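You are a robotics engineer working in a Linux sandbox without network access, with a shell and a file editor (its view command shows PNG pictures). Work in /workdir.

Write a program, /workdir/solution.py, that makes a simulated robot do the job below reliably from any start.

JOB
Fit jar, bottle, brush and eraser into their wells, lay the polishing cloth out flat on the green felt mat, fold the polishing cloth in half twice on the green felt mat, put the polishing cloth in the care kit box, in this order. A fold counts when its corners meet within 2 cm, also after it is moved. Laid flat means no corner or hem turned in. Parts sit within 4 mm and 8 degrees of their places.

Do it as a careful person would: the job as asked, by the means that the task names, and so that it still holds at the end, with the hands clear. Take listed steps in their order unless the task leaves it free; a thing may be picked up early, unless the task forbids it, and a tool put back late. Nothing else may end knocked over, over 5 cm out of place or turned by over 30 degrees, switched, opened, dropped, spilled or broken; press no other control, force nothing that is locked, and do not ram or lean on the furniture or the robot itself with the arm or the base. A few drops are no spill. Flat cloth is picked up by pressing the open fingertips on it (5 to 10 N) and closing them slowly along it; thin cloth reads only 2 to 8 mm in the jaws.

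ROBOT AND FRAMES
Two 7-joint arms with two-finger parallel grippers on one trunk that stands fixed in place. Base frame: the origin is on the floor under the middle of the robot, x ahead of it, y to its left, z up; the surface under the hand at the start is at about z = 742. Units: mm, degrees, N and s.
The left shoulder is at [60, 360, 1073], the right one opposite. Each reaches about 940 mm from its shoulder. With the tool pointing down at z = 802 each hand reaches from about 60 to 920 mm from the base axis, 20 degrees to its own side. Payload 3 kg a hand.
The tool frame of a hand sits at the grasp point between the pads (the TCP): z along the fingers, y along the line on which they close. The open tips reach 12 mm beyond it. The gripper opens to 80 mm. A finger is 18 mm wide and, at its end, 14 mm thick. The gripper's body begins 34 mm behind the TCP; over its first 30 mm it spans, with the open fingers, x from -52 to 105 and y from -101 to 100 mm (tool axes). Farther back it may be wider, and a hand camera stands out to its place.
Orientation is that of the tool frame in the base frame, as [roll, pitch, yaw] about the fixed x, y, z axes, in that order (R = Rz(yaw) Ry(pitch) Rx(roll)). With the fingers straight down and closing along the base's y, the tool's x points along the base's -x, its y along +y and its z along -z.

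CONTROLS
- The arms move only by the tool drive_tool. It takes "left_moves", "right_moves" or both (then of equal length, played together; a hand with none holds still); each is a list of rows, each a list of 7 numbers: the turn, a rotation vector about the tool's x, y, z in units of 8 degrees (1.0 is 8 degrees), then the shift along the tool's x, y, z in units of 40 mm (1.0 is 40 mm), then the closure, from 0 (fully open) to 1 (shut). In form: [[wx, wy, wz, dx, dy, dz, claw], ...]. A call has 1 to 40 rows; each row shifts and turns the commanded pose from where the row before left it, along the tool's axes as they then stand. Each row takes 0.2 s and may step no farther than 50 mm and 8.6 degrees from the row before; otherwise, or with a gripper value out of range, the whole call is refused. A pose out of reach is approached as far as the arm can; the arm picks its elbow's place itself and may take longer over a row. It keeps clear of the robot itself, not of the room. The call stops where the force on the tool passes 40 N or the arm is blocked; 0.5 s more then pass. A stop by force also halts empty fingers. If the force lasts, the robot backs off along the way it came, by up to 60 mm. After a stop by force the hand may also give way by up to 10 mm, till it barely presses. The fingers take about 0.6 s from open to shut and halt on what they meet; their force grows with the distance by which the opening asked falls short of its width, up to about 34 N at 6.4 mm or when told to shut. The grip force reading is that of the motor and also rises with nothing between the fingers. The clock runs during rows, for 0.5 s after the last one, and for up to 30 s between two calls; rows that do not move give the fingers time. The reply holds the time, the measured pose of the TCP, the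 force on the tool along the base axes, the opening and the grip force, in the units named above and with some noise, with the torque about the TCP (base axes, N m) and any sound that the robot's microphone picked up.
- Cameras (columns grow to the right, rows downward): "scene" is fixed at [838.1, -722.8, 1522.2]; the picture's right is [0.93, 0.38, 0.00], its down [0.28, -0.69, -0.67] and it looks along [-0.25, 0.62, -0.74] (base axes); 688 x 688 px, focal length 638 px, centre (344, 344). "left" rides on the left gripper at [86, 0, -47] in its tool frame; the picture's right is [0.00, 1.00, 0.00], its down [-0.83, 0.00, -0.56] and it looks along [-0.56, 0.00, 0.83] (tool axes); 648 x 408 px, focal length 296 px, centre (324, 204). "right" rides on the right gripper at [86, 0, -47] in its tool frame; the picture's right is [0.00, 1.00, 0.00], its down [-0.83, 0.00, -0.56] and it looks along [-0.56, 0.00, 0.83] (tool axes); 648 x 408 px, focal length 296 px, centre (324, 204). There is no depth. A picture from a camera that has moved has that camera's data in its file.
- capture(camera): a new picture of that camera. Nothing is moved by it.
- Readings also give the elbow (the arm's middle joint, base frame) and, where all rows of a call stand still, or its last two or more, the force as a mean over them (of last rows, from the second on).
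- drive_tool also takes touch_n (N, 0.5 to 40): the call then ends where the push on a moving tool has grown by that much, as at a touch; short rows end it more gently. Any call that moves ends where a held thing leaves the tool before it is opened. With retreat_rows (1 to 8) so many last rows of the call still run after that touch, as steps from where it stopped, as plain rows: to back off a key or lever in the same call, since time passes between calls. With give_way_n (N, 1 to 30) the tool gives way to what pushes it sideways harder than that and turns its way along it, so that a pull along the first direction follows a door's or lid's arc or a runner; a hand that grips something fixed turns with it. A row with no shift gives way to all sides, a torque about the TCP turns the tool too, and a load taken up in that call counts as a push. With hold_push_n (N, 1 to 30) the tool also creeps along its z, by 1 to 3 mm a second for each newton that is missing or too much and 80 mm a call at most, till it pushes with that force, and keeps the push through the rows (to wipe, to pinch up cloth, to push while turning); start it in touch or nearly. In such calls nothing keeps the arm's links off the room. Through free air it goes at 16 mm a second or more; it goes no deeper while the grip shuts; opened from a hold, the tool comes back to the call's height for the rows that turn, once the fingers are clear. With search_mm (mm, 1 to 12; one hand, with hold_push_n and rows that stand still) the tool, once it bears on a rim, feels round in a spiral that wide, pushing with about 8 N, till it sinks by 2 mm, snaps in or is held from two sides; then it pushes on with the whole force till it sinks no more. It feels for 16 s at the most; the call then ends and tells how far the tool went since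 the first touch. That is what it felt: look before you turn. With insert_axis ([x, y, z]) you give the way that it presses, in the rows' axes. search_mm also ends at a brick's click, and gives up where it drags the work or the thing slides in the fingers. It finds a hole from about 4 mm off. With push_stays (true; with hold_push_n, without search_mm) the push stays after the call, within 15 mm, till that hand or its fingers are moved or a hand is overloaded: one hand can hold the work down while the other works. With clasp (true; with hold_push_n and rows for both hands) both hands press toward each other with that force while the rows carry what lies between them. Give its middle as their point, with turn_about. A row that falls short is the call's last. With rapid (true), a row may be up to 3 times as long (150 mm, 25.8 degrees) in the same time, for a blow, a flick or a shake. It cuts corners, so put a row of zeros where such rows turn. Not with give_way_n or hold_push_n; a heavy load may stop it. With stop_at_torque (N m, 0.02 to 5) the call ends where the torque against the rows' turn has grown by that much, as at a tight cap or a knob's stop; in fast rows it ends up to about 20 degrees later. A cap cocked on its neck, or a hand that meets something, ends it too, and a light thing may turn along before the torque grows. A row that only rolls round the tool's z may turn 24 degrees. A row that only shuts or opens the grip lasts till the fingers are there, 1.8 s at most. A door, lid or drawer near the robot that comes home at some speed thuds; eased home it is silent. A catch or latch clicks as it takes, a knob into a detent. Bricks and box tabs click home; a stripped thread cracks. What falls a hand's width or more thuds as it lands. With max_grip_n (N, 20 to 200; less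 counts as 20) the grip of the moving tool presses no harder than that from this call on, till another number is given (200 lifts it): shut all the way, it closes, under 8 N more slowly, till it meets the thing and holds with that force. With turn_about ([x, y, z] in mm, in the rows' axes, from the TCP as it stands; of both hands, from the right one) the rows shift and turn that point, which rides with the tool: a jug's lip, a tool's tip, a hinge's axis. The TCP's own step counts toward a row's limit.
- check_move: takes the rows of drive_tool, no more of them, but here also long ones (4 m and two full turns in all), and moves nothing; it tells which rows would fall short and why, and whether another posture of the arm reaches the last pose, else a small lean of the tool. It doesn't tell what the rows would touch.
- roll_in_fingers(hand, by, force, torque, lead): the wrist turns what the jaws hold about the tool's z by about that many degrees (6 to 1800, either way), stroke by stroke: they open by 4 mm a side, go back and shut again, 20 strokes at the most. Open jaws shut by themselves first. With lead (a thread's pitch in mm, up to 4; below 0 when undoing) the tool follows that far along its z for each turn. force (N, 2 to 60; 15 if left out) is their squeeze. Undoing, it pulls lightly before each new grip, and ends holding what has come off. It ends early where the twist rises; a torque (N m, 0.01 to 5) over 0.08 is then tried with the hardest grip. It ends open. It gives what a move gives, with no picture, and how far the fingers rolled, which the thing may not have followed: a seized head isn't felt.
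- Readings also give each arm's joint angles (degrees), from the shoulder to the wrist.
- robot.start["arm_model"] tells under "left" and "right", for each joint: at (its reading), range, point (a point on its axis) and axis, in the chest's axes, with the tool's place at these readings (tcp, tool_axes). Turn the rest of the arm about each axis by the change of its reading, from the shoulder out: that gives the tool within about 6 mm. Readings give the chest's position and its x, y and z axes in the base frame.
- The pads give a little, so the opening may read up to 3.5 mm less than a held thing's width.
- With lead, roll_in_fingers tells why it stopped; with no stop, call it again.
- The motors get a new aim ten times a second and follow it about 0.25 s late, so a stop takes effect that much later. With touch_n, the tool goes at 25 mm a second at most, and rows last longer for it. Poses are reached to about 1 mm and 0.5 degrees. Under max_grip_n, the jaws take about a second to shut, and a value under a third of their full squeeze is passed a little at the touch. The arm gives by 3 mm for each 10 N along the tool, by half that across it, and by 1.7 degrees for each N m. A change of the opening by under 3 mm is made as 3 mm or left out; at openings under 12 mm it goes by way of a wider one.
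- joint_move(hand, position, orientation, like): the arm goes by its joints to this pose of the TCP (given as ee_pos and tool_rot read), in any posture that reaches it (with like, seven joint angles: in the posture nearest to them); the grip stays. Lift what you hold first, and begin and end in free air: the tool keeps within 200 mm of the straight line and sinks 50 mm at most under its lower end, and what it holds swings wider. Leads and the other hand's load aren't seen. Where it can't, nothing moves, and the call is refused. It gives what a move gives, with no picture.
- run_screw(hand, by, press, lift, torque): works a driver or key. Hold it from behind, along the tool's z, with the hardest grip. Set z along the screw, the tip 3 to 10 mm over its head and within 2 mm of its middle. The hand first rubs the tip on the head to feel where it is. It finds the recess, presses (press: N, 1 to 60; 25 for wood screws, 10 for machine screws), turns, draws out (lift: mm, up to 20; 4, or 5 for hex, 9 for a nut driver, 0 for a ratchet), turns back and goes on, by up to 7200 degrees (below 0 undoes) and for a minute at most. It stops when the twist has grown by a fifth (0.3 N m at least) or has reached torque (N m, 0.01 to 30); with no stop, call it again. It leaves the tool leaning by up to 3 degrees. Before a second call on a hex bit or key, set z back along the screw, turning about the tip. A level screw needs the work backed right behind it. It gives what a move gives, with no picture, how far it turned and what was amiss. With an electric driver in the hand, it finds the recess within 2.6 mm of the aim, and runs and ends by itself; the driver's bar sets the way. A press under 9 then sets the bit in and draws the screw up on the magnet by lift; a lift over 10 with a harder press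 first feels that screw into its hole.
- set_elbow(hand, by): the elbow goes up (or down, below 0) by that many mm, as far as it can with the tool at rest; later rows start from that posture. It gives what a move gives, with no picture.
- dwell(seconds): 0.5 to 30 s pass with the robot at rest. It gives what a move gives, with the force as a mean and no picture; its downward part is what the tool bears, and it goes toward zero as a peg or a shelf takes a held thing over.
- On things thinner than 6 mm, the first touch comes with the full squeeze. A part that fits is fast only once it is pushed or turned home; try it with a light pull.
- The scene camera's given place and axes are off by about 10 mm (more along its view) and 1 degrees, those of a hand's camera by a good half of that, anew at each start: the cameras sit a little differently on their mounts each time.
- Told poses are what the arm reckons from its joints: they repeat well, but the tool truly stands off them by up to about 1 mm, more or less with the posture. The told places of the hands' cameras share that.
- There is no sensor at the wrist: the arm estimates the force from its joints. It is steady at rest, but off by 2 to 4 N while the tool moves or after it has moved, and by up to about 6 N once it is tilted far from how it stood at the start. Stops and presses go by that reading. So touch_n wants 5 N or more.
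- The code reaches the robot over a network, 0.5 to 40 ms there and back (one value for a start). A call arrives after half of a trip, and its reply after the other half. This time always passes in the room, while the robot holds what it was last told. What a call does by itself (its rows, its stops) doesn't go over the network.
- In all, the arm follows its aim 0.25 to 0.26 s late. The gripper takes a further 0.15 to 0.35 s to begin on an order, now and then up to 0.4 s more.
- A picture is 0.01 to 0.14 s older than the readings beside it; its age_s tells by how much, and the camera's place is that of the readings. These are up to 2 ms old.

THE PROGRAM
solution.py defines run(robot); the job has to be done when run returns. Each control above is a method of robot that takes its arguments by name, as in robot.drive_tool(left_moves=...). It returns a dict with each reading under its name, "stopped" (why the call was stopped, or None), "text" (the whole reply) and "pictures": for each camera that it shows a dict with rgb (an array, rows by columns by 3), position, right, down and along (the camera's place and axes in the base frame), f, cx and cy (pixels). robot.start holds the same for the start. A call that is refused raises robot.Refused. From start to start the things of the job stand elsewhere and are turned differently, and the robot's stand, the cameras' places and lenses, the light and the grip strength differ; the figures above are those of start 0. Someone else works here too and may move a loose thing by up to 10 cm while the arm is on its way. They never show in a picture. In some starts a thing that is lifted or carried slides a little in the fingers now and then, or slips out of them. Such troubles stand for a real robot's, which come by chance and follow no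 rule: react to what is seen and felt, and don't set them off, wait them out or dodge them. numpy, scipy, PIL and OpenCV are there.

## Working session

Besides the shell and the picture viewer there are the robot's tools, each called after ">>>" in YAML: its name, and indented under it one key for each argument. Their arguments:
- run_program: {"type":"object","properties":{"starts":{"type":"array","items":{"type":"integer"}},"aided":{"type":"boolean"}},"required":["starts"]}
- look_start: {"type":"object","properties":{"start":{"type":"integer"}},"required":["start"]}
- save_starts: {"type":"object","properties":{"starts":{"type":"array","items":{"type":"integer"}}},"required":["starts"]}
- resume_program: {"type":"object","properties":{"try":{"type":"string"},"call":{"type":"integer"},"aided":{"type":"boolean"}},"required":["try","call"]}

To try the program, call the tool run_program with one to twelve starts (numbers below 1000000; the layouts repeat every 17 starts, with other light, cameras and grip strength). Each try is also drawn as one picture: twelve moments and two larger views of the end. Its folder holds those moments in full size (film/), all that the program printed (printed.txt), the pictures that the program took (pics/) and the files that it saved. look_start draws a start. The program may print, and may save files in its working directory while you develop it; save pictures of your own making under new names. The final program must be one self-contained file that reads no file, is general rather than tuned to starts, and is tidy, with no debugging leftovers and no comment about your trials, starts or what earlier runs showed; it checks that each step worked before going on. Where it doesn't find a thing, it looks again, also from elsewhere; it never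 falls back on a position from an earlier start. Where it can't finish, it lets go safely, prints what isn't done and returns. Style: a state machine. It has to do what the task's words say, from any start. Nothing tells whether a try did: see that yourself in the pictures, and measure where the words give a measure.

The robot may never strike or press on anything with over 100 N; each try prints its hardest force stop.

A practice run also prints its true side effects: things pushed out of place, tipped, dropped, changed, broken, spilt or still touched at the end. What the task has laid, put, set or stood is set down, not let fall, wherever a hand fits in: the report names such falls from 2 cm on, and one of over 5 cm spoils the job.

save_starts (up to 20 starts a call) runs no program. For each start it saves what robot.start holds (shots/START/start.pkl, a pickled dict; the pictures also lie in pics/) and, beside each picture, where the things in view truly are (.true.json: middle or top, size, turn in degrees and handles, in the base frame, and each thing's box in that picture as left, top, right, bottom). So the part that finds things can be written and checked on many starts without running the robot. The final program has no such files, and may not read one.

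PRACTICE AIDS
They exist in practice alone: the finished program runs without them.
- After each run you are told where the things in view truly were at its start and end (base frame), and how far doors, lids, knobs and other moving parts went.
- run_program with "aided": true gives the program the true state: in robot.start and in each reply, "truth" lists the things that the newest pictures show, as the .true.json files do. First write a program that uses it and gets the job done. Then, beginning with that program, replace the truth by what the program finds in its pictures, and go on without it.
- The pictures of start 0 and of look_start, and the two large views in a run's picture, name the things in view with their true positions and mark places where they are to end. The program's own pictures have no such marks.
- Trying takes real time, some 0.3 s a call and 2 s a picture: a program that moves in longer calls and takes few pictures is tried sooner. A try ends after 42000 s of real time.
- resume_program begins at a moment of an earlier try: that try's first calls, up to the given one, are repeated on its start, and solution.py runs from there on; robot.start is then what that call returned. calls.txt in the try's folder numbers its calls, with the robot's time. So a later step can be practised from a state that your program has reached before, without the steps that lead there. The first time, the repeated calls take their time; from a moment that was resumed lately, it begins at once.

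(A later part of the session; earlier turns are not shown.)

```bash
cd /workdir && cat m_things.py m_plan.py
```

```text
# ---------------------------------------------------------------------------
# The things of the job
# ---------------------------------------------------------------------------

MAT_Z = 742.0
MAT_SIZE = (420.0, 900.0)
BOX_SIZE = (286.0, 206.0)
BOX_INSIDE = (282.0, 200.4)
BOX_TOP = 768.0
INSERT_TOP = 764.0
WELL_FLOOR = 750.0
TRAY_FLOOR = 746.0
TRAY_CENTRE = (-39.0, 0.0)
TRAY_SIZE = (200.0, 198.0)
WELL_PLAY = 1.2
UPRIGHT = 5.0


class Frame:
    """Place and orientation of a rigid thing."""

    def __init__(self, origin, axes):
        self.origin, self.axes = np.array(origin, float), axes

    @staticmethod
    def upright(x, y, z, yaw):
        return Frame((x, y, z), turned(yaw))

    @staticmethod
    def of_tool(pose):
        return Frame(pose[:3], tool_axes(pose))

    def __call__(self, points):
        return np.asarray(points, float) @ self.axes.T + self.origin

    def __matmul__(self, other):
        return Frame(self(other.origin), self.axes @ other.axes)

    def inverse(self):
        return Frame(-self.origin @ self.axes, self.axes.T)

    def nudged(self, change):
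        """Shifted along (mm) and turned about (degrees) its own axes."""
        return self @ Frame(change[:3], Rotation.from_rotvec(change[3:6], degrees=True).as_matrix())

    def as_pose(self, near_yaw):
        return pose_from(self.origin, self.axes, near_yaw)

    @property
    def yaw(self):
        return bearing(self.axes[:, 0])

    @property
    def tilt(self):
        return math.degrees(math.acos(np.clip(self.axes[2, 2], -1, 1)))


@dataclass(frozen=True)
class Part:
    """A part's own frame has its origin in the middle of its foot, x along its length."""
    name: str
    size: tuple
    round: bool
    well: tuple
    grip_height: float
    grip_turn: float
    grip_shifts: tuple
    pitches: tuple

    @property
    def middle(self):
        return vec(0, 0, self.size[2] / 2)

    def span(self, grip):
        """The part's width between the fingers; grip is the tool's frame in the part's."""
        return np.abs(grip.axes[:, 1]) @ self.size

    def seat(self, box):
        return box @ Frame.upright(*self.well, WELL_FLOOR - MAT_Z, 90)


JAR = Part("jar", (50, 50, 43), True, (102, 66), 35, 0, (0,), (0, 10, 20))
BOTTLE = Part("bottle", (34, 34, 92), True, (102, 8), 62, 0, (0,), (0, 10, 20))
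BRUSH = Part("brush", (72, 28, 36), False, (118, -58), 33, 0, (-12, -18), (0, 10, 20))
ERASER = Part("eraser", (50, 18, 32), False, (80, -58), 35, 90, (0,), (28, -30))
PARTS = (JAR, BOTTLE, BRUSH, ERASER)
# ---------------------------------------------------------------------------
# Room for the hand
# ---------------------------------------------------------------------------


def lattice(xs, ys, zs):
    return np.stack(np.meshgrid(xs, ys, zs), -1).reshape(-1, 3).astype(float)


HAND_BODY = np.vstack([lattice((-22, 0, 22), np.linspace(-101, 101, 17), (-34, -55, -80)),
                       lattice((-52, -37), np.linspace(-20, 20, 4), (-34, -70)),
                       lattice(np.linspace(40, 105, 6), np.linspace(-22, 22, 5), (-34,)),
                       lattice((-50, 0, 50), (-50, 0, 50), (-110, -160, -210))])


def finger_points(gap):
    half = np.vstack([lattice((-9, 0, 9), (gap / 2, gap / 2 + 14), (TIP_LENGTH, 0)),
                      lattice((-11, 11), (gap / 2 + 20,), (-14,)), lattice((-13, 13), (gap / 2 + 32,), (-30,))])
    return np.vstack([half, half * (1, -1, 1)])


@dataclass
class Obstacle:
    """An upright prism with a rounded rectangle for its footprint."""
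    place: Frame
    half: tuple
    radius: float
    top: float

    @staticmethod
    def of_part(part, place):
        if part.round and place.tilt < UPRIGHT:
            return Obstacle(place, (0, 0), part.size[0] / 2, place.origin[2] + part.size[2])
        halves = place.axes * part.size / 2
        longest = halves[:, np.argmax(np.linalg.norm(halves[:2], axis=0))]
        middle = Frame.upright(*place(part.middle), bearing(longest))
        extent = np.abs(middle.axes.T @ halves).sum(axis=1)
        return Obstacle(middle, extent[:2], 0, middle.origin[2] + extent[2])

    def beside(self, points):
        local = np.abs(self.place.inverse()(points)[..., :2]) - self.half
        return np.linalg.norm(np.maximum(local, 0), axis=-1) - self.radius

    def distance(self, points):
        return np.maximum(self.beside(points), points[..., 2] - self.top)


def box_obstacles(box):
    length, width = BOX_SIZE
    walls = [((side * length / 2, 0), (0, width / 2)) for side in (-1, 1)]
    walls += [((0, side * width / 2), (length / 2, 0)) for side in (-1, 1)]
    return [Obstacle(box @ Frame.upright(*middle, 0, 0), half, 3, BOX_TOP) for middle, half in walls] + [
        Obstacle(box @ Frame.upright(101, 0, 0, 0), (40, width / 2), 0, INSERT_TOP),
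        Obstacle(box, (length / 2, width / 2), 0, TRAY_FLOOR)]


def clearance(points, obstacles):
    return min(obstacle.distance(points).min() for obstacle in obstacles)


def hand_clearance(pose, gap, obstacles):
    points = Frame.of_tool(pose)(np.vstack([HAND_BODY, finger_points(gap)]))
    return min(clearance(points, obstacles), points[:, 2].min() - MAT_Z)


def open_gap(part, grip):
    return min(FULL_OPENING, part.span(grip) + 22)


def corners(part):
    length, width, height = part.size
    return lattice((-length / 2, length / 2), (-width / 2, width / 2), (0, height))


def standing_grips(part, place):
    """Ways to hold a standing part: each the part's place and the tool's frame on it."""
    for turn, shift, pitch in product(range(0, 360, 15 if part.round else 180), part.grip_shifts, part.pitches):
        grip = Frame.of_tool(vec(shift, 0, part.grip_height, part.grip_turn, pitch, 0))
        yield place @ Frame.upright(0, 0, 0, turn), grip


def fallen_grips(part, place):
    """Slanting holds across a level width of a fallen part, from which the wrist can stand it up."""
    for spin, turn in product((0, 180), (0,) if part.round else (0, 90)):
        side = place @ Frame.upright(0, 0, 0, spin)
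        if abs((side.axes @ turned(turn))[2, 1]) > 0.5:
            continue
        for shift, drop, pitch in product((-8, 0, 8), (2, 10, 22), range(-65, 66, 10)):
            grip = Frame.of_tool(vec(*heading(turn) * shift, part.size[2] - drop, turn, pitch, 0))
            if (side @ grip).axes[2, 2] < -0.6 and grip.inverse()(corners(part))[:, 2].min() > -31:
                yield side, grip


def reachable_pose(hand, tool):
    """The tool frame as a pose whose yaw lies in the middle of the hand's range."""
    return tool.as_pose(bearing(tool.origin - SHOULDERS[hand]) + sum(YAW_RANGE[hand]) / 2)


def ease(hand, pose, gap, obstacles, room):
    """How comfortable a pose is; below zero where it can't be taken."""
    return min(reach_margin(hand, pose) / 30, (hand_clearance(pose, gap, obstacles) - room) / (2 * room), 1.0)


def best_release(hand, part, grip, goal, obstacles, from_yaw, may_lean=False):
    """The easiest pose that stands a part, held by grip, on goal; it may lean where it rights itself."""
    lean = 0.5 * math.degrees(math.atan2(min(part.size[:2]), part.size[2]))
    choices = []
    for turn, tilt in product(range(0, 360, 15 if part.round else 180), (0, lean, -lean) if may_lean else (0,)):
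        place = (goal @ Frame.upright(0, 0, 0, turn)).nudged(vec(0, 0, 0, *tilt * grip.axes[:, 1]))
        place.origin[2] += goal.origin[2] - place(corners(part))[:, 2].min()
        pose = reachable_pose(hand, place @ grip)
        comfort = ease(hand, pose, part.span(grip) + 6, obstacles, 1.5)
        choices.append((comfort - abs(pose[3] - from_yaw) / 2000 - abs(tilt) / 100, pose))
    return max(choices, key=lambda choice: choice[0])


def best_transfer(hand, part, place, goal, obstacles):
    """The grasp pose and the grip that make both taking and setting down easiest, or None."""
    fallen = place.tilt > UPRIGHT
    choices = []
    for side, grip in (fallen_grips if fallen else standing_grips)(part, place):
        grasp = reachable_pose(hand, side @ grip)
        taking = ease(hand, grasp, open_gap(part, grip), obstacles, 1.5 if fallen else 4.0)
        if taking > 0:
            outward = bearing(grasp[:2] - SHOULDERS[hand][:2])
            shallow = np.linalg.norm(grip.origin - part.middle) / 40 * fallen
            choices.append((taking - shallow - abs(grasp[4]) / 200 - abs(grasp[3] - outward) / 2000, grasp, side, grip))
    best = None
    for taking, grasp, side, grip in sorted(choices, key=lambda choice: -choice[0])[:40]:
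        setting, _ = best_release(hand, part, grip, goal, obstacles, grasp[3], fallen)
        if setting > -0.1 and (best is None or taking + setting > best[0]):
            best = (taking + setting, grasp, side, grip)
    return best and best[1:]


STEEP = (-20, -10, 0, 10, 20)
SLANTING = (15, 5, -5, -20)


def look_pose(hand, target, height, yaw, pitches=STEEP):
    """A pose at that height from which the hand's camera sees target above the fingers."""
    for pitch in pitches:
        axes = tool_axes(vec(0, 0, 0, yaw, pitch, 0))
        lens, ray = axes @ (86, 0, -47), axes @ (-0.44, 0, 0.9)
        position = vec(*target, MAT_Z) - ray * (MAT_Z - height - lens[2]) / ray[2] - lens
        pose = vec(*position, yaw, pitch, 0)
        if reach_margin(hand, pose) > 8:
            break
    return pose


def low_route(hand, start, end, cargo, obstacles, headroom=15.0):
    """Poses from over start to over end that keep a load (points in the tool frame) as low as things allow."""
    body = np.vstack([HAND_BODY, finger_points(50), cargo])
    middle = (start + end) / 2
    best = None
    for detour in [(0, 0), *product((-180, -120, -60), (-120, 0, 120))]:
        via = middle + vec(*detour, 0, 0, 0, 0)
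        legs = [np.linspace(a, b, 2 + int(np.linalg.norm((b - a) * (1, 1, 0, 4, 4, 4)) / 22))[:-1]
                for a, b in ((start, via), (via, end))]
        poses = np.vstack([*legs, end])
        margins = [reach_margin(hand, pose) for pose in poses]
        if best and min(margins) < min(0, margins[0], margins[-1]) - 3:
            continue
        points = np.array([Frame.of_tool(pose)(body) for pose in poses])
        lifts = MAT_Z - points[..., 2].min(axis=1)
        for obstacle in obstacles:
            lifts = np.maximum(lifts, np.where(obstacle.beside(points) < 20, obstacle.top - points[..., 2], -np.inf).max(axis=1))
        apart = np.abs(np.subtract.outer(*[np.arange(len(poses))] * 2))
        poses[:, 2] = (poses[:, 2] + lifts + headroom - 22 * np.maximum(apart - 1, 0)).max(axis=1)
        cost = np.sum(poses[:, 2] - start[2] + 10)
        if best is None or cost < best[0]:
            best = cost, poses
    return best[1]
```

```bash
cd /workdir && cat m_job.py
```

```text
# ---------------------------------------------------------------------------
# The job
# ---------------------------------------------------------------------------

PARK = {"left": vec(430, 420, 1000, 0, 0, 0), "right": vec(430, -440, 1000, 0, 0, 0)}
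OTHER = {"left": "right", "right": "left"}
SURE = 0.55
PART_GRIP_N = 30


class GiveUp(Exception):
    """The job can't go on."""


@dataclass
class Hold:
    """A part in a hand: grip is the tool's frame in the part's, goal is where the part is going."""
    hand: str
    part: Part
    grip: Frame
    goal: Frame
    into_well: bool
    may_lean: bool = False
    release: np.ndarray = None
    first_look: Frame = None
    misses: int = 0


class Workplace:
    """The robot with what it knows about the table."""

    def __init__(self, robot):
        self.robot = robot
        self.arms = Arms(robot)
        self.cameras = {hand: Camera() for hand in HANDS}
        self.mat = self.box = None
        self.places = {}
        self.hints = {}
        self.seated = []

    def view(self, hand, picture):
        return View(self.cameras[hand], picture, Frame.of_tool(self.arms.pose(hand)), self.arms.opening(hand))

    def look(self, hand):
        return self.view(hand, self.robot.capture(camera=hand)["pictures"][hand])

    def bring(self, hand, pose, gap=FULL_OPENING, height=TRAVEL_Z):
        """Moves one empty hand to pose, with the other one out of its way."""
        other = OTHER[hand]
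        if np.linalg.norm(self.arms.aim[other][:3] - PARK[other][:3]) > 10:
            self.arms.travel({other: PARK[other]}, {other: FULL_OPENING})
        self.arms.travel({hand: pose}, {hand: gap}, height)

    def look_at(self, target, height=1000, turn=0, pitches=STEEP):
        """A picture of target by the hand nearer to it, turned so far from pointing straight at it."""
        hand = "right" if target[1] < 40 else "left"
        yaw = bearing(target[:2] - SHOULDERS[hand][:2]) / 2 + (turn if hand == "right" else -turn)
        self.bring(hand, look_pose(hand, target[:2], height, yaw, pitches))
        return self.look(hand)

    def obstacles(self, but=None):
        return box_obstacles(self.box) + [Obstacle.of_part(part, place) for part, place in self.places.items()
                                          if part != but]

    def floor(self, points):
        """The points moved down or up onto whatever level lies under them."""
        local = self.box.inverse()(points)
        inside = np.all(np.abs(local[:, :2]) < np.array(BOX_SIZE) / 2, axis=1)
        level = np.where(local[:, 0] > TRAY_CENTRE[0] + TRAY_SIZE[0] / 2, INSERT_TOP, TRAY_FLOOR)
        return np.c_[points[:, :2], np.where(inside, level, MAT_Z)]

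    def spots(self, part, points):
        """Those of the points, brought onto the floor, where no other part stands."""
        spots = self.floor(points)
        for other, place in self.places.items():
            if other != part:
                spots = spots[Obstacle.of_part(other, place).beside(spots) > 4]
        return spots

    def spot_part(self, part, views, points):
        """Looks for a part standing over one of the points and notes its place. Returns whether it was found."""
        score, place = find_part(part, views, self.spots(part, points))
        if score < 0.35:
            return False
        model = fit_part(part, views, place, (5, 5, 0), 8 * UP)
        if score > SURE or model.support > 0.7:
            self.places[part] = model.place
        return part in self.places

    def doubt(self, part):
        """Forgets a part's place, but for where to look first."""
        self.hints[part] = self.places.pop(part)(part.middle)

    def unscreened(self, view):
        return view.behind(*[place(corners(part)) for part, place in self.places.items()])

    def check_box(self, view):
        """Fits the box anew, after a search if it is not where it was."""
        view = self.unscreened(view)
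        for start in (lambda: self.box, lambda: find_box([view], self.mat)[1]):
            model = Model(start() or self.box, box_outline(self.seated), (5, 5, 0, 0, 0, 1), darker_inside=True)
            fit([model], [view], (5, 2, 1))
            if model.support > 0.8:
                self.box = model.place
                self.places.update({part: part.seat(self.box) for part in self.seated})
                return

    def check_seat(self, part, views):
        """Notes the part as seated if the pictures show it down in its well. Returns whether they do."""
        seat = part.seat(self.box)
        model = Model(seat, part_outline(part, INSERT_TOP - WELL_FLOOR), (1, 1, 6, 0, 0, 0))
        fit([model], [self.unscreened(view) for view in views], (5, 2, 1))
        if model.support > 0.65 and np.abs(model.place.origin - seat.origin).max() < 3:
            self.hints.pop(part, None)
            self.places[part] = seat
            self.seated.append(part)
        return part in self.seated


class PartStates(Workplace):
    """The states that bring the parts into their wells. Each returns the next state."""

    hold = None

    @property
    def part(self):
        return next((part for part in PARTS if part not in self.seated), None)

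    def survey(self):
        """Finds mat, box and parts, and learns from them how the hand cameras sit."""
        views = {hand: [] for hand in HANDS}

        def look_from(**targets):
            self.arms.travel({hand: look_pose(hand, *target) for hand, target in targets.items()},
                             dict.fromkeys(HANDS, FULL_OPENING))
            for hand in HANDS:
                views[hand].append(self.look(hand))

        look_from(left=((590, 200), 1030, 0), right=((590, -220), 1030, 0))
        look_from(left=((760, 200), 1030, 0), right=((760, -220), 1030, 0))
        for hand in HANDS:
            self.cameras[hand].balance(views[hand])
        score, self.mat = find_mat(views["left"] + views["right"])
        if score < SURE:
            return self.survey
        mat = Model(self.mat, mat_outline, (60, 60, 0, 0, 0, 5), darker_inside=True)
        fit([mat], views["left"] + views["right"], (30, 15, 8))
        score, self.box = find_box(views["right"], mat.place)
        if score < SURE:
            return self.survey
        wells, far_end = self.box((90, 0, 0))[:2], mat.place((-40, 290, 0))[:2]
        look_from(left=(far_end, 960, -90), right=(wells, 900, 0))
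        look_from(left=(far_end, 930, -20), right=(wells, 890, 80))
        look_from(left=(far_end, 960, 50), right=(wells, 900, 155))
        everything = views["left"] + views["right"]
        fit([mat], everything, (30, 20, 12, 6), self.cameras.values())
        box = Model(find_box(views["right"], mat.place)[1], box_outline(()), (15, 15, 0, 0, 0, 5), darker_inside=True)
        fit([mat, box], everything, (6, 4, 2, 1, 1), self.cameras.values())
        if min(mat.support, box.support) < 0.75:
            return self.survey
        self.mat, self.box = mat.place, box.place
        for part in PARTS:
            self.spot_part(part, views["left"][:3] + views["right"][:2], self.mat(part_area()))
        return self.choose_part

    def choose_part(self):
        if self.part is None:
            return self.study_cloth
        if self.hints:
            return self.inspect_part
        return self.take_part if len(self.places) == len(PARTS) else self.search_part

    def search_part(self):
        """Looks from one place after another for a part whose place is not known."""
        part = next(part for part in PARTS if part not in self.places)
        area, best = self.mat(part_area()), (0.4, None)
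        for offset, turn in (((-60, -80), 0), ((-60, 160), 0), ((-40, -300), 0), ((80, -80), 70), ((80, 160), 70),
                             ((-200, 0), 0), ((40, -300), 90), ((-60, 330), 0)):
            view = self.look_at(self.mat((*offset, 0)), 1020, turn)
            if self.spot_part(part, [view], area):
                return self.choose_part
            best = max(best, find_any_way(part, [view], self.spots(part, area[::3])), key=lambda found: found[0])
            if best[0] > 0.8:
                break
        if best[1] is None:
            raise GiveUp(f"the {part.name} was not found")
        self.hints[part] = best[1](part.middle)
        return self.inspect_part

    def inspect_part(self):
        """Looks from three sides at the place where a part should be, and finds how it stands or lies."""
        part, hint = self.hints.popitem()
        views = [self.look_at(hint, 910, turn, SLANTING) for turn in (-50, 20, 100)]
        if np.linalg.norm(hint - self.box.origin) < 220:
            self.check_box(views[1].behind(hint + lattice(*[(-30, 30)] * 3)))
        if part is not self.part or not self.check_seat(part, views):
            merit, place = find_any_way(part, [self.unscreened(view) for view in views], self.spots(part, around(hint, 130, 6)))
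            if merit > SURE:
                self.places[part] = place
        return self.choose_part

    def free_places(self, part, near):
        """Places on the mat or in the tray where a part can be stood, the roomiest and nearest first."""
        spots = self.mat(lattice(np.arange(-130, 0, 25), np.arange(-130, 150, 25), (0,)))
        spots = spots[spots[:, 1] < 40]
        room = np.min([obstacle.beside(spots) for obstacle in self.obstacles(but=part)], axis=0)
        spots = np.vstack([spots, self.box((*TRAY_CENTRE, TRAY_FLOOR - MAT_Z))])
        order = np.argsort(-np.minimum([*room, 95], 110) + np.linalg.norm(spots - near, axis=1) / 20)
        return [Frame.upright(*spots[k], self.mat.yaw + yaw) for k in order[:3] for yaw in (90 * (part is ERASER), 45, 135)]

    def plan_transfer(self, part):
        """The hand, grasp and goal for a part: its well if the right hand can do that, else a free place."""
        place, obstacles, seat = self.places[part], self.obstacles(but=part), part.seat(self.box)
        fallen = place.tilt > UPRIGHT
        options = [("right", seat)] * (not fallen) + list(product(HANDS[::-1], self.free_places(part, place.origin)))
        for hand, goal in options:
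            transfer = best_transfer(hand, part, place, goal, obstacles)
            if transfer:
                grasp, side, grip = transfer
                return Hold(hand, part, grip, goal, goal is seat, fallen), grasp, side
        raise GiveUp(f"no hand can take the {part.name}")

    def take_part(self):
        part, arms = self.part, self.arms
        hold, grasp, side = self.plan_transfer(part)
        hand = hold.hand
        self.bring(hand, at_height(grasp, TRAVEL_Z), open_gap(part, hold.grip))
        views = [self.look(hand)]
        if not self.still_there(part, views[0]):
            return self.choose_part
        arms.go(hand, at_height(grasp, max(grasp[2] + 35, Obstacle.of_part(part, side).top + 20)), step=30)
        views.append(self.look(hand))
        model = fit_part(part, views, side, *((vec(2, 2, 2), 1) if hold.may_lean else ((5, 5, 0), 5 * UP)))
        self.doubt(part)
        if model.support < 0.55:
            return self.choose_part
        grasp = (model.place @ hold.grip).as_pose(grasp[3])
        arms.go(hand, raised(grasp, 25), step=25, rest=0)
        if arms.go(hand, grasp, step=5, touch_n=10):
            return self.choose_part
        arms.home_in(hand, grasp, tolerance=0.8, tries=3)
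        arms.set_gap({hand: 0}, max_grip_n=PART_GRIP_N)
        miss = model.place.inverse()(arms.pose(hand)[:3]) - hold.grip.origin
        closing = hold.grip.axes[:, 1]
        hold.grip = Frame(hold.grip.origin + miss - closing * (miss @ closing), hold.grip.axes)
        self.hold = hold
        if not self.holding():
            return self.let_go
        hold.first_look = self.in_hand(self.look(hand), hold.grip.inverse(), [(0, 0)], 2)
        return self.carry_part

    def still_there(self, part, view):
        """Checks the loose parts in a close picture; False if the part to take or a neighbour has been moved."""
        for other, place in list(self.places.items()):
            if other in self.seated or (other != part and not view.lookup(view.clear, view.project(place(corners(other)))).all()):
                continue
            model = Model(place, part_outline(other), (3, 3, 0, 0, 0, 0))
            fit([model], [view], (4, 2))
            if model.support < 0.6 and part_probes(other).agreement([view], place.origin[None], place.axes)[0] < 0.3:
                self.doubt(other)
        return not self.hints

    def holding(self):
        return -6 < self.arms.opening(self.hold.hand) - self.hold.part.span(self.hold.grip) < 4

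    def in_hand(self, view, start, slides, slack):
        """The held part's frame in the tool's: the best fit from start on, with each of some slides (ahead, up)."""
        closing = self.hold.grip.axes[:, 1]
        freedom = (*(0.4 + slack * (1 - np.abs(closing))), *(slack * np.abs(closing)))
        models = [Model(view.tool @ start.nudged(vec(*(ahead * np.cross(closing, UP) + up * UP), 0, 0, 0)),
                        part_outline(self.hold.part), freedom) for ahead, up in slides]
        for model in models:
            fit([model], [view], (4, 2, 1))
        best = max(enumerate(models), key=lambda pair: pair[1].support - 0.01 * pair[0])[1]
        return view.tool.inverse() @ best.place

    def slid_grip(self, view):
        """The grip as it is now, judged by how the part has shifted in the picture since it was taken."""
        hold = self.hold
        now = self.in_hand(view, hold.first_look, [(0, 0), (0, -6), (7, -4), (-7, -4), (0, -12)], 5)
        return hold.grip @ hold.first_look @ now.inverse()

    def carry_part(self):
        hold, arms = self.hold, self.arms
        start, obstacles = arms.aim[hold.hand], self.obstacles()
        _, hold.release = best_release(hold.hand, hold.part, hold.grip, hold.goal, obstacles, start[3], hold.may_lean)
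        hover = raised(hold.release, 15 + (INSERT_TOP - WELL_FLOOR) * hold.into_well)
        cargo = hold.grip.inverse()(np.vstack([band.vertices[::5] for band in LOOKS[hold.part]]))
        arms.go(hold.hand, *low_route(hold.hand, start, hover, cargo, obstacles), hover, step=35)
        if not self.holding():
            return self.let_go
        return self.insert_part if hold.into_well else self.stand_part

    def insert_part(self):
        """Lowers the part into its well; where it meets the rim, it comes again a little to one side."""
        hold, arms = self.hold, self.arms
        hand, view = hold.hand, self.look(hold.hand)
        self.check_box(view.behind((view.tool @ hold.grip.inverse())(corners(hold.part))))
        seat = hold.part.seat(self.box)
        if np.linalg.norm(seat.origin - hold.goal.origin) > 5:
            hold.goal = seat
            return self.carry_part
        seat = seat @ hold.goal.inverse() @ Frame.of_tool(hold.release) @ hold.grip.inverse()
        grip = self.slid_grip(view)
        slide = (hold.grip @ grip.inverse())(hold.part.middle) - hold.part.middle
        if hold.misses >= 9 or np.linalg.norm(slide) > 11:
            hold.goal, hold.into_well = self.free_places(hold.part, seat.origin)[0], False
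            return self.carry_part
        if (np.linalg.norm(slide[:2]) < 2) != (hold.misses == 1):
            grip = Frame(hold.grip.origin - slide[2] * UP, hold.grip.axes)
        offset = heading(135 * hold.misses) * np.clip(0.3 * hold.misses + 0.5, 0, 2.2) * (hold.misses > 1)
        release = (seat @ grip).as_pose(hold.release[3]) + vec(*offset, 0, 0, 0, 0)
        depth = INSERT_TOP - WELL_FLOOR
        arms.go(hand, raised(release, depth + 5), step=8)
        arms.home_in(hand, raised(release, depth + 5), grip.inverse().origin)
        entry = arms.aim[hand]
        if not arms.go(hand, raised(entry, -10), step=2.5, rest=0, touch_n=6):
            arms.go(hand, raised(entry, -depth - 9), step=3, rest=0, touch_n=7)
        if not self.holding() or arms.pose(hand)[2] < release[2] + depth / 2:
            return self.let_go
        hold.misses += 1
        arms.go(hand, raised(release, depth + 8), step=8)
        return self.insert_part if self.holding() else self.let_go

    def stand_part(self):
        hold = self.hold
        self.arms.go(hold.hand, raised(hold.release, -6), step=3, rest=0, touch_n=6)
        return self.let_go

    def let_go(self):
        """Opens the fingers, lifts them clear, and sees whether the part sits in its well."""
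        hold, arms, self.hold = self.hold, self.arms, None
        hand, part = hold.hand, hold.part
        pose = arms.aim[hand]
        self.hints[part] = (Frame.of_tool(pose) @ hold.grip.inverse())(part.middle)
        if arms.opening(hand) > 15:
            arms.set_gap({hand: min(FULL_OPENING, arms.opening(hand) + (8 if hold.into_well else 20))})
        arms.go(hand, at_height(pose, max(pose[2], TRAVEL_Z)), step=25)
        if hold.into_well:
            view = self.look(hand)
            self.check_box(view.behind(part.seat(self.box)(corners(part))))
            self.check_seat(part, [view])
        return self.choose_part


def part_area():
    return lattice(np.arange(-300, 240, 5), np.arange(-450, 450, 5), (0,))
```

```bash
cd /workdir && cat m_vision.py
```

```text
# ---------------------------------------------------------------------------
# Pictures
# ---------------------------------------------------------------------------

ORANGE, YELLOW, GREEN, PALE, DARK, FELT, GLARE = (1 << bit for bit in range(7))


class Camera:
    """What has been learnt about a hand camera: its white, and how it sits on its mount."""

    def __init__(self):
        self.white = None
        self.mount = Frame.upright(0, 0, 0, 0)

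    def balance(self, views):
        """Takes the pale table for white; its tint comes from what is not overexposed."""
        pixels = np.vstack([view.rgb[::3, ::3].reshape(-1, 3) for view in views]).astype(float)
        pale = pixels[pixels.min(axis=1) > 0.75 * pixels.max(axis=1)]
        level = np.percentile(pale.mean(axis=1), 85)
        pale = pale[pale.max(axis=1) < 250]
        tint = np.median(pale[pale.sum(axis=1) >= np.percentile(pale.sum(axis=1), 90)], axis=0)
        self.white = tint / tint.mean() * (level if level < 250 else 290)


class View:
    """One picture of a hand camera, with the tool's frame and opening at that moment."""

    def __init__(self, camera, picture, tool, opening):
        self.camera, self.tool = camera, tool
        self.screens = list(tool(finger_points(opening)).reshape(2, -1, 3))
        self.rgb = picture["rgb"]
        self.told = Frame(picture["position"], np.array([picture[k] for k in ("right", "down", "along")]).T)
        self.focal, self.centre = picture["f"], vec(picture["cx"] - 0.5, picture["cy"] - 0.5)

    @property
    def frame(self):
        return self.told @ self.camera.mount

    def project(self, points, frame=None):
        local = (frame or self.frame).inverse()(points)
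        return local[..., :2] / np.maximum(local[..., 2:], 1.0) * self.focal + self.centre

    def ground(self, pixels, z):
        """Where the rays through pixels meet the level z."""
        rays = np.insert((pixels - self.centre) / self.focal, 2, 1.0, axis=-1) @ self.frame.axes.T
        return self.frame.origin + rays * (z - self.frame.origin[2]) / np.minimum(rays[..., 2:], -0.05)

    @cached_property
    def colours(self):
        return cv2.GaussianBlur((self.rgb / self.camera.white).astype(np.float32), (0, 0), 0.7)

    @cached_property
    def classes(self):
        hue, saturation, value = cv2.split(cv2.cvtColor(cv2.GaussianBlur(self.colours, (0, 0), 1.0), cv2.COLOR_RGB2HSV))
        strong = (saturation > 0.27) & (value > 0.1)
        return (ORANGE * (strong & (hue < 36)) + YELLOW * (strong & (hue > 35) & (hue < 75))
                + GREEN * (strong & (hue > 146) & (hue < 175)) + PALE * ((saturation < 0.15) & (value > 0.5))
                + GLARE * ((value > 1.2) | (self.rgb.max(axis=2) > 250)) + DARK * (value < 0.3)
                + FELT * ((hue > 75) & (hue < 175) & (value < 0.72) & (saturation > 0.03)))

    def behind(self, *screens):
        """The same picture, less what further convex bodies (given by their points) hide."""
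        view = copy(self)
        view.screens = self.screens + list(screens)
        return view

    @property
    def clear(self):
        """The part of the picture that the fingers and other screens leave free."""
        mask = np.ones(self.rgb.shape[:2], np.uint8)
        for screen in self.screens:
            if self.frame.inverse()(screen)[:, 2].min() > 5:
                cv2.fillConvexPoly(mask, cv2.convexHull(self.project(screen).astype(np.int32)), 0)
        return cv2.erode(mask, np.ones((9, 9)), borderValue=0) > 0

    def lookup(self, image, pixels):
        column = np.clip(pixels[..., 0] + 0.5, 0, image.shape[1] - 1).astype(int)
        row = np.clip(pixels[..., 1] + 0.5, 0, image.shape[0] - 1).astype(int)
        return image[row, column]


# ---------------------------------------------------------------------------
# Finding things by their colours
# ---------------------------------------------------------------------------


@dataclass
class Probes:
    """Points in a thing's frame that should (or, around it, should not) show some colour classes."""
    points: np.ndarray
    classes: np.ndarray
    inside: np.ndarray
    normals: np.ndarray = None

    @staticmethod
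    def flat(*groups):
        return Probes(np.vstack([points for points, _, _ in groups]),
                      np.concatenate([[classes] * len(points) for points, classes, _ in groups]),
                      np.concatenate([[inside] * len(points) for points, _, inside in groups]))

    def agreement(self, views, origins, axes):
        """How well the pictures agree, from 0 to 1, with the thing standing at each of origins."""
        hits, seen, facing = np.zeros((3, 2, len(origins)))
        points = origins[:, None] + self.points @ axes.T
        for view in views:
            weights = np.ones(points.shape[:2])
            if self.normals is not None:
                frontal = np.sum(unit(view.frame.origin - points) * (self.normals @ axes.T), axis=-1)
                weights = np.where(self.inside, np.maximum(frontal - 0.15, 0), np.abs(frontal) < 0.3)
            pixels = view.project(points)
            shown = weights * view.lookup(view.clear, pixels)
            right = shown * ((view.lookup(view.classes, pixels) & self.classes > 0) == self.inside)
            for k, group in enumerate((self.inside, ~self.inside)):
                hits[k] += right[:, group].sum(axis=1)
                seen[k] += shown[:, group].sum(axis=1)
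                facing[k] += weights[:, group].sum(axis=1) / len(views)
        return np.prod(hits / (np.maximum(seen, 0.6 * facing) + 1e-9), axis=0)

    def search(self, views, spots, attitudes, pivot=(0, 0, 0)):
        """The best agreement and its frame among attitudes, with the thing's point pivot on one of spots."""
        best = (0.0, None)
        for axes, first in product(attitudes, range(0, len(spots), 2000)):
            origins = spots[first:first + 2000] - axes @ pivot
            scores = self.agreement(views, origins, axes)
            if scores.max() > best[0]:
                best = (scores.max(), Frame(origins[scores.argmax()], axes))
        return best


def around(centre, reach, step):
    steps = np.arange(-reach, reach + 1e-6, step)
    return lattice(centre[0] + steps, centre[1] + steps, (centre[2],))


def rectangle(centre, size, z, spacing, margin=0.0):
    """Points along a rectangle's sides, counter-clockwise, and their tangents."""
    corners = np.array([(1, -1), (1, 1), (-1, 1), (-1, -1), (1, -1)]) * np.array(size) / 2 + centre
    points, tangents = [], []
    for start, end in zip(corners, corners[1:]):
        length = np.linalg.norm(end - start)
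        for along in np.linspace(margin + spacing / 4, length - margin - spacing / 4, max(2, round(length / spacing))):
            points.append((*(start + unit(end - start) * along), z))
            tangents.append((*unit(end - start), 0))
    return np.array(points), np.array(tangents)


def circle(centre, radius, z, count):
    angles = np.arange(count) * 2 * np.pi / count
    spokes = np.c_[np.cos(angles), np.sin(angles), 0 * angles]
    return vec(*centre, z) + radius * spokes, np.cross(UP, spokes)


def find_mat(views):
    probes = Probes.flat((rectangle((0, 0), np.subtract(MAT_SIZE, 30), 0, 40)[0], FELT, True),
                         (rectangle((0, 0), np.add(MAT_SIZE, 30), 0, 40)[0], FELT, False))
    return probes.search(views, around((720, 0, MAT_Z), 300, 10), [turned(yaw) for yaw in (0, -4, 4, -8, 8)])


def find_box(views, mat):
    floor = lattice(np.linspace(-125, 50, 6), np.linspace(-85, 85, 6), (TRAY_FLOOR - MAT_Z,))
    insert = rectangle((101, 0), (66, 190), INSERT_TOP - MAT_Z, 25)[0]
    walls = rectangle((0, 0), np.add(BOX_SIZE, 2), BOX_TOP - MAT_Z - 4, 12)[0]
    probes = Probes.flat((np.vstack([floor, insert]), PALE, True), (walls, PALE, False))
    score, box = probes.search(views, mat(around((0, -280, 0), 200, 8)), [turned(yaw) for yaw in range(-30, 31, 6)])
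    if box is None:
        return score, box
    return probes.search(views, around(box.origin, 9, 1.5), [turned(box.yaw + yaw) for yaw in range(-4, 5)])


# ---------------------------------------------------------------------------
# Measuring things by their edges
# ---------------------------------------------------------------------------


@dataclass
class Model:
    """A thing to fit. outline(view, place) gives edge points and tangents in the thing's frame."""
    place: Frame
    outline: object
    freedom: tuple
    darker_inside: bool = False
    support: float = 0.0


def mat_outline(view, place):
    return rectangle((0, 0), MAT_SIZE, 0, 14, margin=6)


def box_outline(seated):
    """The rims of the empty wells, and the lines where the dark walls meet the tray's pale floor."""
    level = INSERT_TOP - MAT_Z
    rims = [circle(part.well, (part.size[0] + WELL_PLAY) / 2, level, 36) if part.round else
            rectangle(part.well, np.add(part.size[1::-1], WELL_PLAY), level, 4, margin=2)
            for part in PARTS if part not in seated]
    walls, tangents = rectangle((0, 0), BOX_INSIDE, 0, 14, margin=20)
    walls, tangents = walls[walls[:, 0] < 35], tangents[walls[:, 0] < 35]

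    def outline(view, place):
        from_inside = np.sum((place.inverse()(view.frame.origin) - walls) * np.cross(UP, tangents), axis=1) > 0
        lines = walls + np.where(from_inside, TRAY_FLOOR - MAT_Z, BOX_TOP - MAT_Z)[:, None] * UP, -tangents
        return tuple(np.vstack(column) for column in zip(lines, *rims))
    return outline


def find_edges(view, model, reach):
    """Searches across a model's outline. Returns the model's points, the pixels found and their normals."""
    points, tangents = model.outline(view, model.place)
    pixels = view.project(model.place(points))
    forward = view.project(model.place(points + tangents)) - pixels
    shown = view.lookup(view.clear, pixels)
    points, pixels, forward = points[shown], pixels[shown], forward[shown]
    if not len(points):
        return points, pixels, pixels, 0
    scale = view.focal / np.linalg.norm(model.place(points) - view.frame.origin, axis=1)
    forward = unit(forward)
    outward = forward[:, ::-1] * (-1, 1)
    widest = max(3.0, reach * scale.max())
    offsets = np.arange(-widest - 2, widest + 2.01, 0.25)
    across = (pixels[:, None] + offsets[:, None] * outward[:, None]).astype(np.float32)
    profile = sum(cv2.remap(view.colours, across + (shift * forward[:, None]).astype(np.float32), None,
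                            cv2.INTER_LINEAR, borderMode=cv2.BORDER_REPLICATE) for shift in (-2, -1, 0, 1, 2)) / 5
    slope = 4 * ndimage.gaussian_filter1d(profile, 2.5, axis=1, order=1)
    grey = slope.mean(axis=2)
    tint = np.linalg.norm(slope - grey[..., None], axis=2)
    strength = grey if model.darker_inside else np.hypot(grey, 3 * tint)
    limit = np.maximum(3.0, reach * scale)[:, None]
    peaks = (strength >= ndimage.maximum_filter1d(strength, 3, axis=1)) & (np.abs(offsets) < limit)
    best = np.argmax(strength * peaks * (1 - 0.6 * (offsets / limit) ** 2), axis=1)
    good = (strength * peaks)[np.arange(len(best)), best] > 0.015
    found = pixels + offsets[best][:, None] * outward
    return points[good], found[good], outward[good], len(points)


def fit(models, views, reaches, cameras=()):
    """Moves models, and the mounts of cameras, till their outlines lie on the edges in views."""
    anchors = [model.place for model in models] + [Frame.upright(0, 0, 0, 0)] * len(cameras)
    freedom = np.array([model.freedom for model in models] + [(6, 6, 6, 0.7, 0.7, 0.7)] * len(cameras), float)
    free = freedom > 0

    def apply(values):
        changes = np.zeros(freedom.shape)
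        changes[free] = values * freedom[free]
        frames = [anchor.nudged(change) for anchor, change in zip(anchors, changes)]
        for model, frame in zip(models, frames):
            model.place = frame
        for camera, frame in zip(cameras, frames[len(models):]):
            camera.mount = frame

    def misses(model, view, points, pixels, normals, count):
        return np.sum((view.project(model.place(points)) - pixels) * normals, axis=1)

    def residuals(values):
        apply(values)
        return np.concatenate([misses(*sighting) for sighting in sightings] + [0.3 * values])

    values = np.zeros(free.sum())
    for reach in reaches:
        sightings = [(model, view, *find_edges(view, model, reach)) for model in models for view in views]
        values = least_squares(residuals, values, loss="cauchy", f_scale=max(0.5, reach / 3), max_nfev=15).x
        apply(values)
    for model in models:
        own = [sighting for sighting in sightings if sighting[0] is model]
        model.support = sum(np.sum(np.abs(misses(*s)) < 1.2) for s in own) / max(20, sum(s[-1] for s in own))


# ---------------------------------------------------------------------------
# The looks of the parts
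# ---------------------------------------------------------------------------


@dataclass(frozen=True)
class Band:
    """A slice of a part in one colour: a prism with rounded corners and rounded lower and upper edges."""
    low: float
    high: float
    length: float
    width: float
    corner: float
    roundings: tuple
    colour: int

    def ring(self, z, inset=0.0, count=48):
        angles = (np.arange(count) + 0.5) * 2 * np.pi / count
        spokes = np.c_[np.cos(angles), np.sin(angles), 0 * angles]
        core = vec(self.length / 2 - self.corner, self.width / 2 - self.corner, 0)
        return np.sign(spokes) * core + spokes * (self.corner - inset) + z * UP

    @cached_property
    def vertices(self):
        under, over = self.roundings
        arc = [(1 - math.sin(angle), 1 - math.cos(angle)) for angle in np.radians((0, 30, 60, 90))]
        return np.vstack([self.ring(self.low + under * rise, under * inset) for rise, inset in arc]
                         + [self.ring(self.high - over * rise, over * inset) for rise, inset in arc])

    def side(self, z, inset=0.0):
        """Evenly spread points round the side, and their normals."""
        points, tangents = resample(self.ring(z, inset), 8.0)
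        return points, np.cross(tangents, UP)


LOOKS = {
    JAR: (Band(0, 29.6, 50.4, 50.4, 25.2, (2.2, 0), ORANGE), Band(29.6, 43, 50, 50, 25, (0, 1.4), YELLOW)),
    BOTTLE: (Band(0, 17.2, 34, 34, 17, (3.2, 0), PALE), Band(17.2, 60.3, 34.4, 34.4, 17.2, (0, 0), GREEN),
             Band(60.3, 74.4, 34.2, 34.2, 17.1, (0, 9), PALE), Band(74.4, 92, 24.4, 24.4, 12.2, (0, 1.1), GREEN)),
    BRUSH: (Band(0, 20.5, 68, 24, 2, (0, 0), DARK), Band(20.5, 36, 72.2, 28, 4.6, (0.8, 4), ORANGE)),
    ERASER: (Band(0, 32, 50.3, 18.5, 2.3, (2.3, 2.3), YELLOW),),
}


def resample(loop, spacing):
    """Evenly spaced points and tangents along a closed polygon."""
    loop = np.vstack([loop, loop[:1]])
    legs = np.diff(loop, axis=0)
    run = np.concatenate([[0], np.cumsum(np.linalg.norm(legs, axis=1))])
    stations = np.arange(spacing / 2, run[-1], spacing)
    leg = np.searchsorted(run, stations) - 1
    return loop[leg] + unit(legs[leg]) * (stations - run[leg])[:, None], unit(legs[leg])


def part_outline(part, sunk=-1.0):
    """The outlines of a part's bands, less what nearer bands hide and what is sunk in a well."""
    def outline(view, place):
        bands, hulls, edges = LOOKS[part], [], []
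        eye = place.inverse()(view.frame.origin)[2]
        for band in bands:
            pixels = view.project(place(band.vertices)).astype(np.float32)
            order = cv2.convexHull(pixels, returnPoints=False)[:, 0]
            hulls.append(pixels[order])
            edges.append(resample(band.vertices[order], 2.0))
        for k, (points, tangents) in enumerate(edges):
            nearer = hulls[k + 1:] * bool(eye > bands[k].high) + hulls[:k] * bool(eye < bands[k].low)
            bare = [all(cv2.pointPolygonTest(hull, pixel.tolist(), True) < -1 for hull in nearer)
                    for pixel in view.project(place(points))]
            bare &= points[:, 2] > sunk
            edges[k] = points[bare], tangents[bare]
        return tuple(np.vstack(column) for column in zip(*edges))
    return outline


@cache
def part_probes(part):
    bands, groups = LOOKS[part], []
    top = bands[-1]
    for band in bands:
        for z in np.linspace(band.low, band.high, 2 + math.ceil((band.high - band.low) / 12))[1:-1]:
            groups.append((*band.side(z), band.colour, True))
            groups.append((*band.side(z, -5), top.colour, False))
    for inset in (3, top.width / 3):
        face = top.side(top.high, inset)[0]
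        groups.append((face, np.tile(UP, (len(face), 1)), top.colour | GLARE * (part is JAR), True))
        face = bands[0].side(0, inset)[0]
        groups.append((face, np.tile(-UP, (len(face), 1)), bands[0].colour, True))
    for z, rise, band in ((top.high + 3.5, 1, top), (-3.5, -1, bands[0])):
        rim, normals = band.side(z, -3.5)
        groups += [(rim, unit(normals + slope * rise * UP), top.colour, False) for slope in (0.4, 1, 2.5)]
    probes = Probes.flat(*[(points, colour, inside) for points, _, colour, inside in groups])
    probes.normals = np.vstack([normals for _, normals, _, _ in groups])
    return probes


def find_part(part, views, spots):
    """Looks for a part standing on one of spots. Returns how well the pictures agree, and its place."""
    colour = LOOKS[part][-1].colour
    tops = [view.project(spots + (part.size[2] - 2) * UP) for view in views]
    likely = np.any([view.lookup(view.clear & (view.classes & colour > 0), top) for view, top in zip(views, tops)], axis=0)
    yaws = (0,) if part.round else range(0, 180, 15)
    score, place = part_probes(part).search(views, spots[likely], [turned(yaw) for yaw in yaws])
    if place is None:
        return score, place
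    yaws = (0,) if part.round else (-8, -4, 0, 4, 8)
    return part_probes(part).search(views, around(place.origin, 4, 1), [turned(place.yaw + yaw) for yaw in yaws])


def fit_part(part, views, place, shift, turn):
    """Fits a part by its edges; shift and turn give its freedom along and about its own axes."""
    model = Model(place, part_outline(part), (*shift, *(turn * vec(1, 1, not part.round))))
    fit([model], views, (5, 3, 1.5))
    return model


def find_any_way(part, views, spots):
    """Looks for a part standing, lying or leaning over one of spots. Returns its merit and its place."""
    probes = part_probes(part)
    colours = sum({band.colour for band in LOOKS[part]} - {PALE, DARK})
    votes = sum(view.lookup(view.classes & colours > 0, view.project(spots + 22 * UP)).astype(int) for view in views)
    spots = spots[votes >= min(2, len(views))]
    best = (0.0, None)
    for pitch, roll in [(pitch, 0) for pitch in (0, 30, 60, 90, 120, 180)] + [(0, 30), (0, 60), (0, 90)] * (not part.round):
        leaning = (pitch + roll) % 90 > 0
        height = np.abs(turned(0, pitch, roll)[2]) @ part.size / 2
        attitudes = [turned(yaw, pitch, roll) for yaw in range(0, 360, 24)]
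        score, place = probes.search(views, spots + height * UP, attitudes, part.middle)
        if score < 0.15:
            continue
        for step in (4, 4, 2, 2, 1):
            nudges = np.vstack([np.zeros(3), UP, -UP] + [np.eye(3)[:2], -np.eye(3)[:2]] * leaning) * 2 * step
            steps = (0, -step, step)
            score, place = probes.search(views, place(part.middle) + lattice(steps, steps, steps if leaning else (0,)),
                                         Rotation.from_rotvec(nudges, degrees=True).as_matrix() @ place.axes, part.middle)
        plumb = np.abs(place.axes[2]).round()
        model = fit_part(part, views, place, *((vec(5, 5, 5), 8) if leaning else (5 * (1 - plumb), 8 * plumb)))
        merit = 0.7 * model.support + 0.3 * score - 0.08 * leaning - 0.03 * bool(pitch + roll)
        if merit > best[0]:
            best = merit, plainest(part, model.place)
    return best


def plainest(part, place):
    """Of the frames that give a part the same look, the one that is nearest to upright and has a level y."""
    if part is ERASER and place.tilt > 90:
        place = place @ Frame((0, 0, part.size[2]), turned(0, 0, 180))
    if place.tilt < UPRIGHT:
        return Frame.upright(*place.origin, place.yaw)
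    return place @ Frame.upright(0, 0, 0, bearing(place.axes[2]) * part.round)
```

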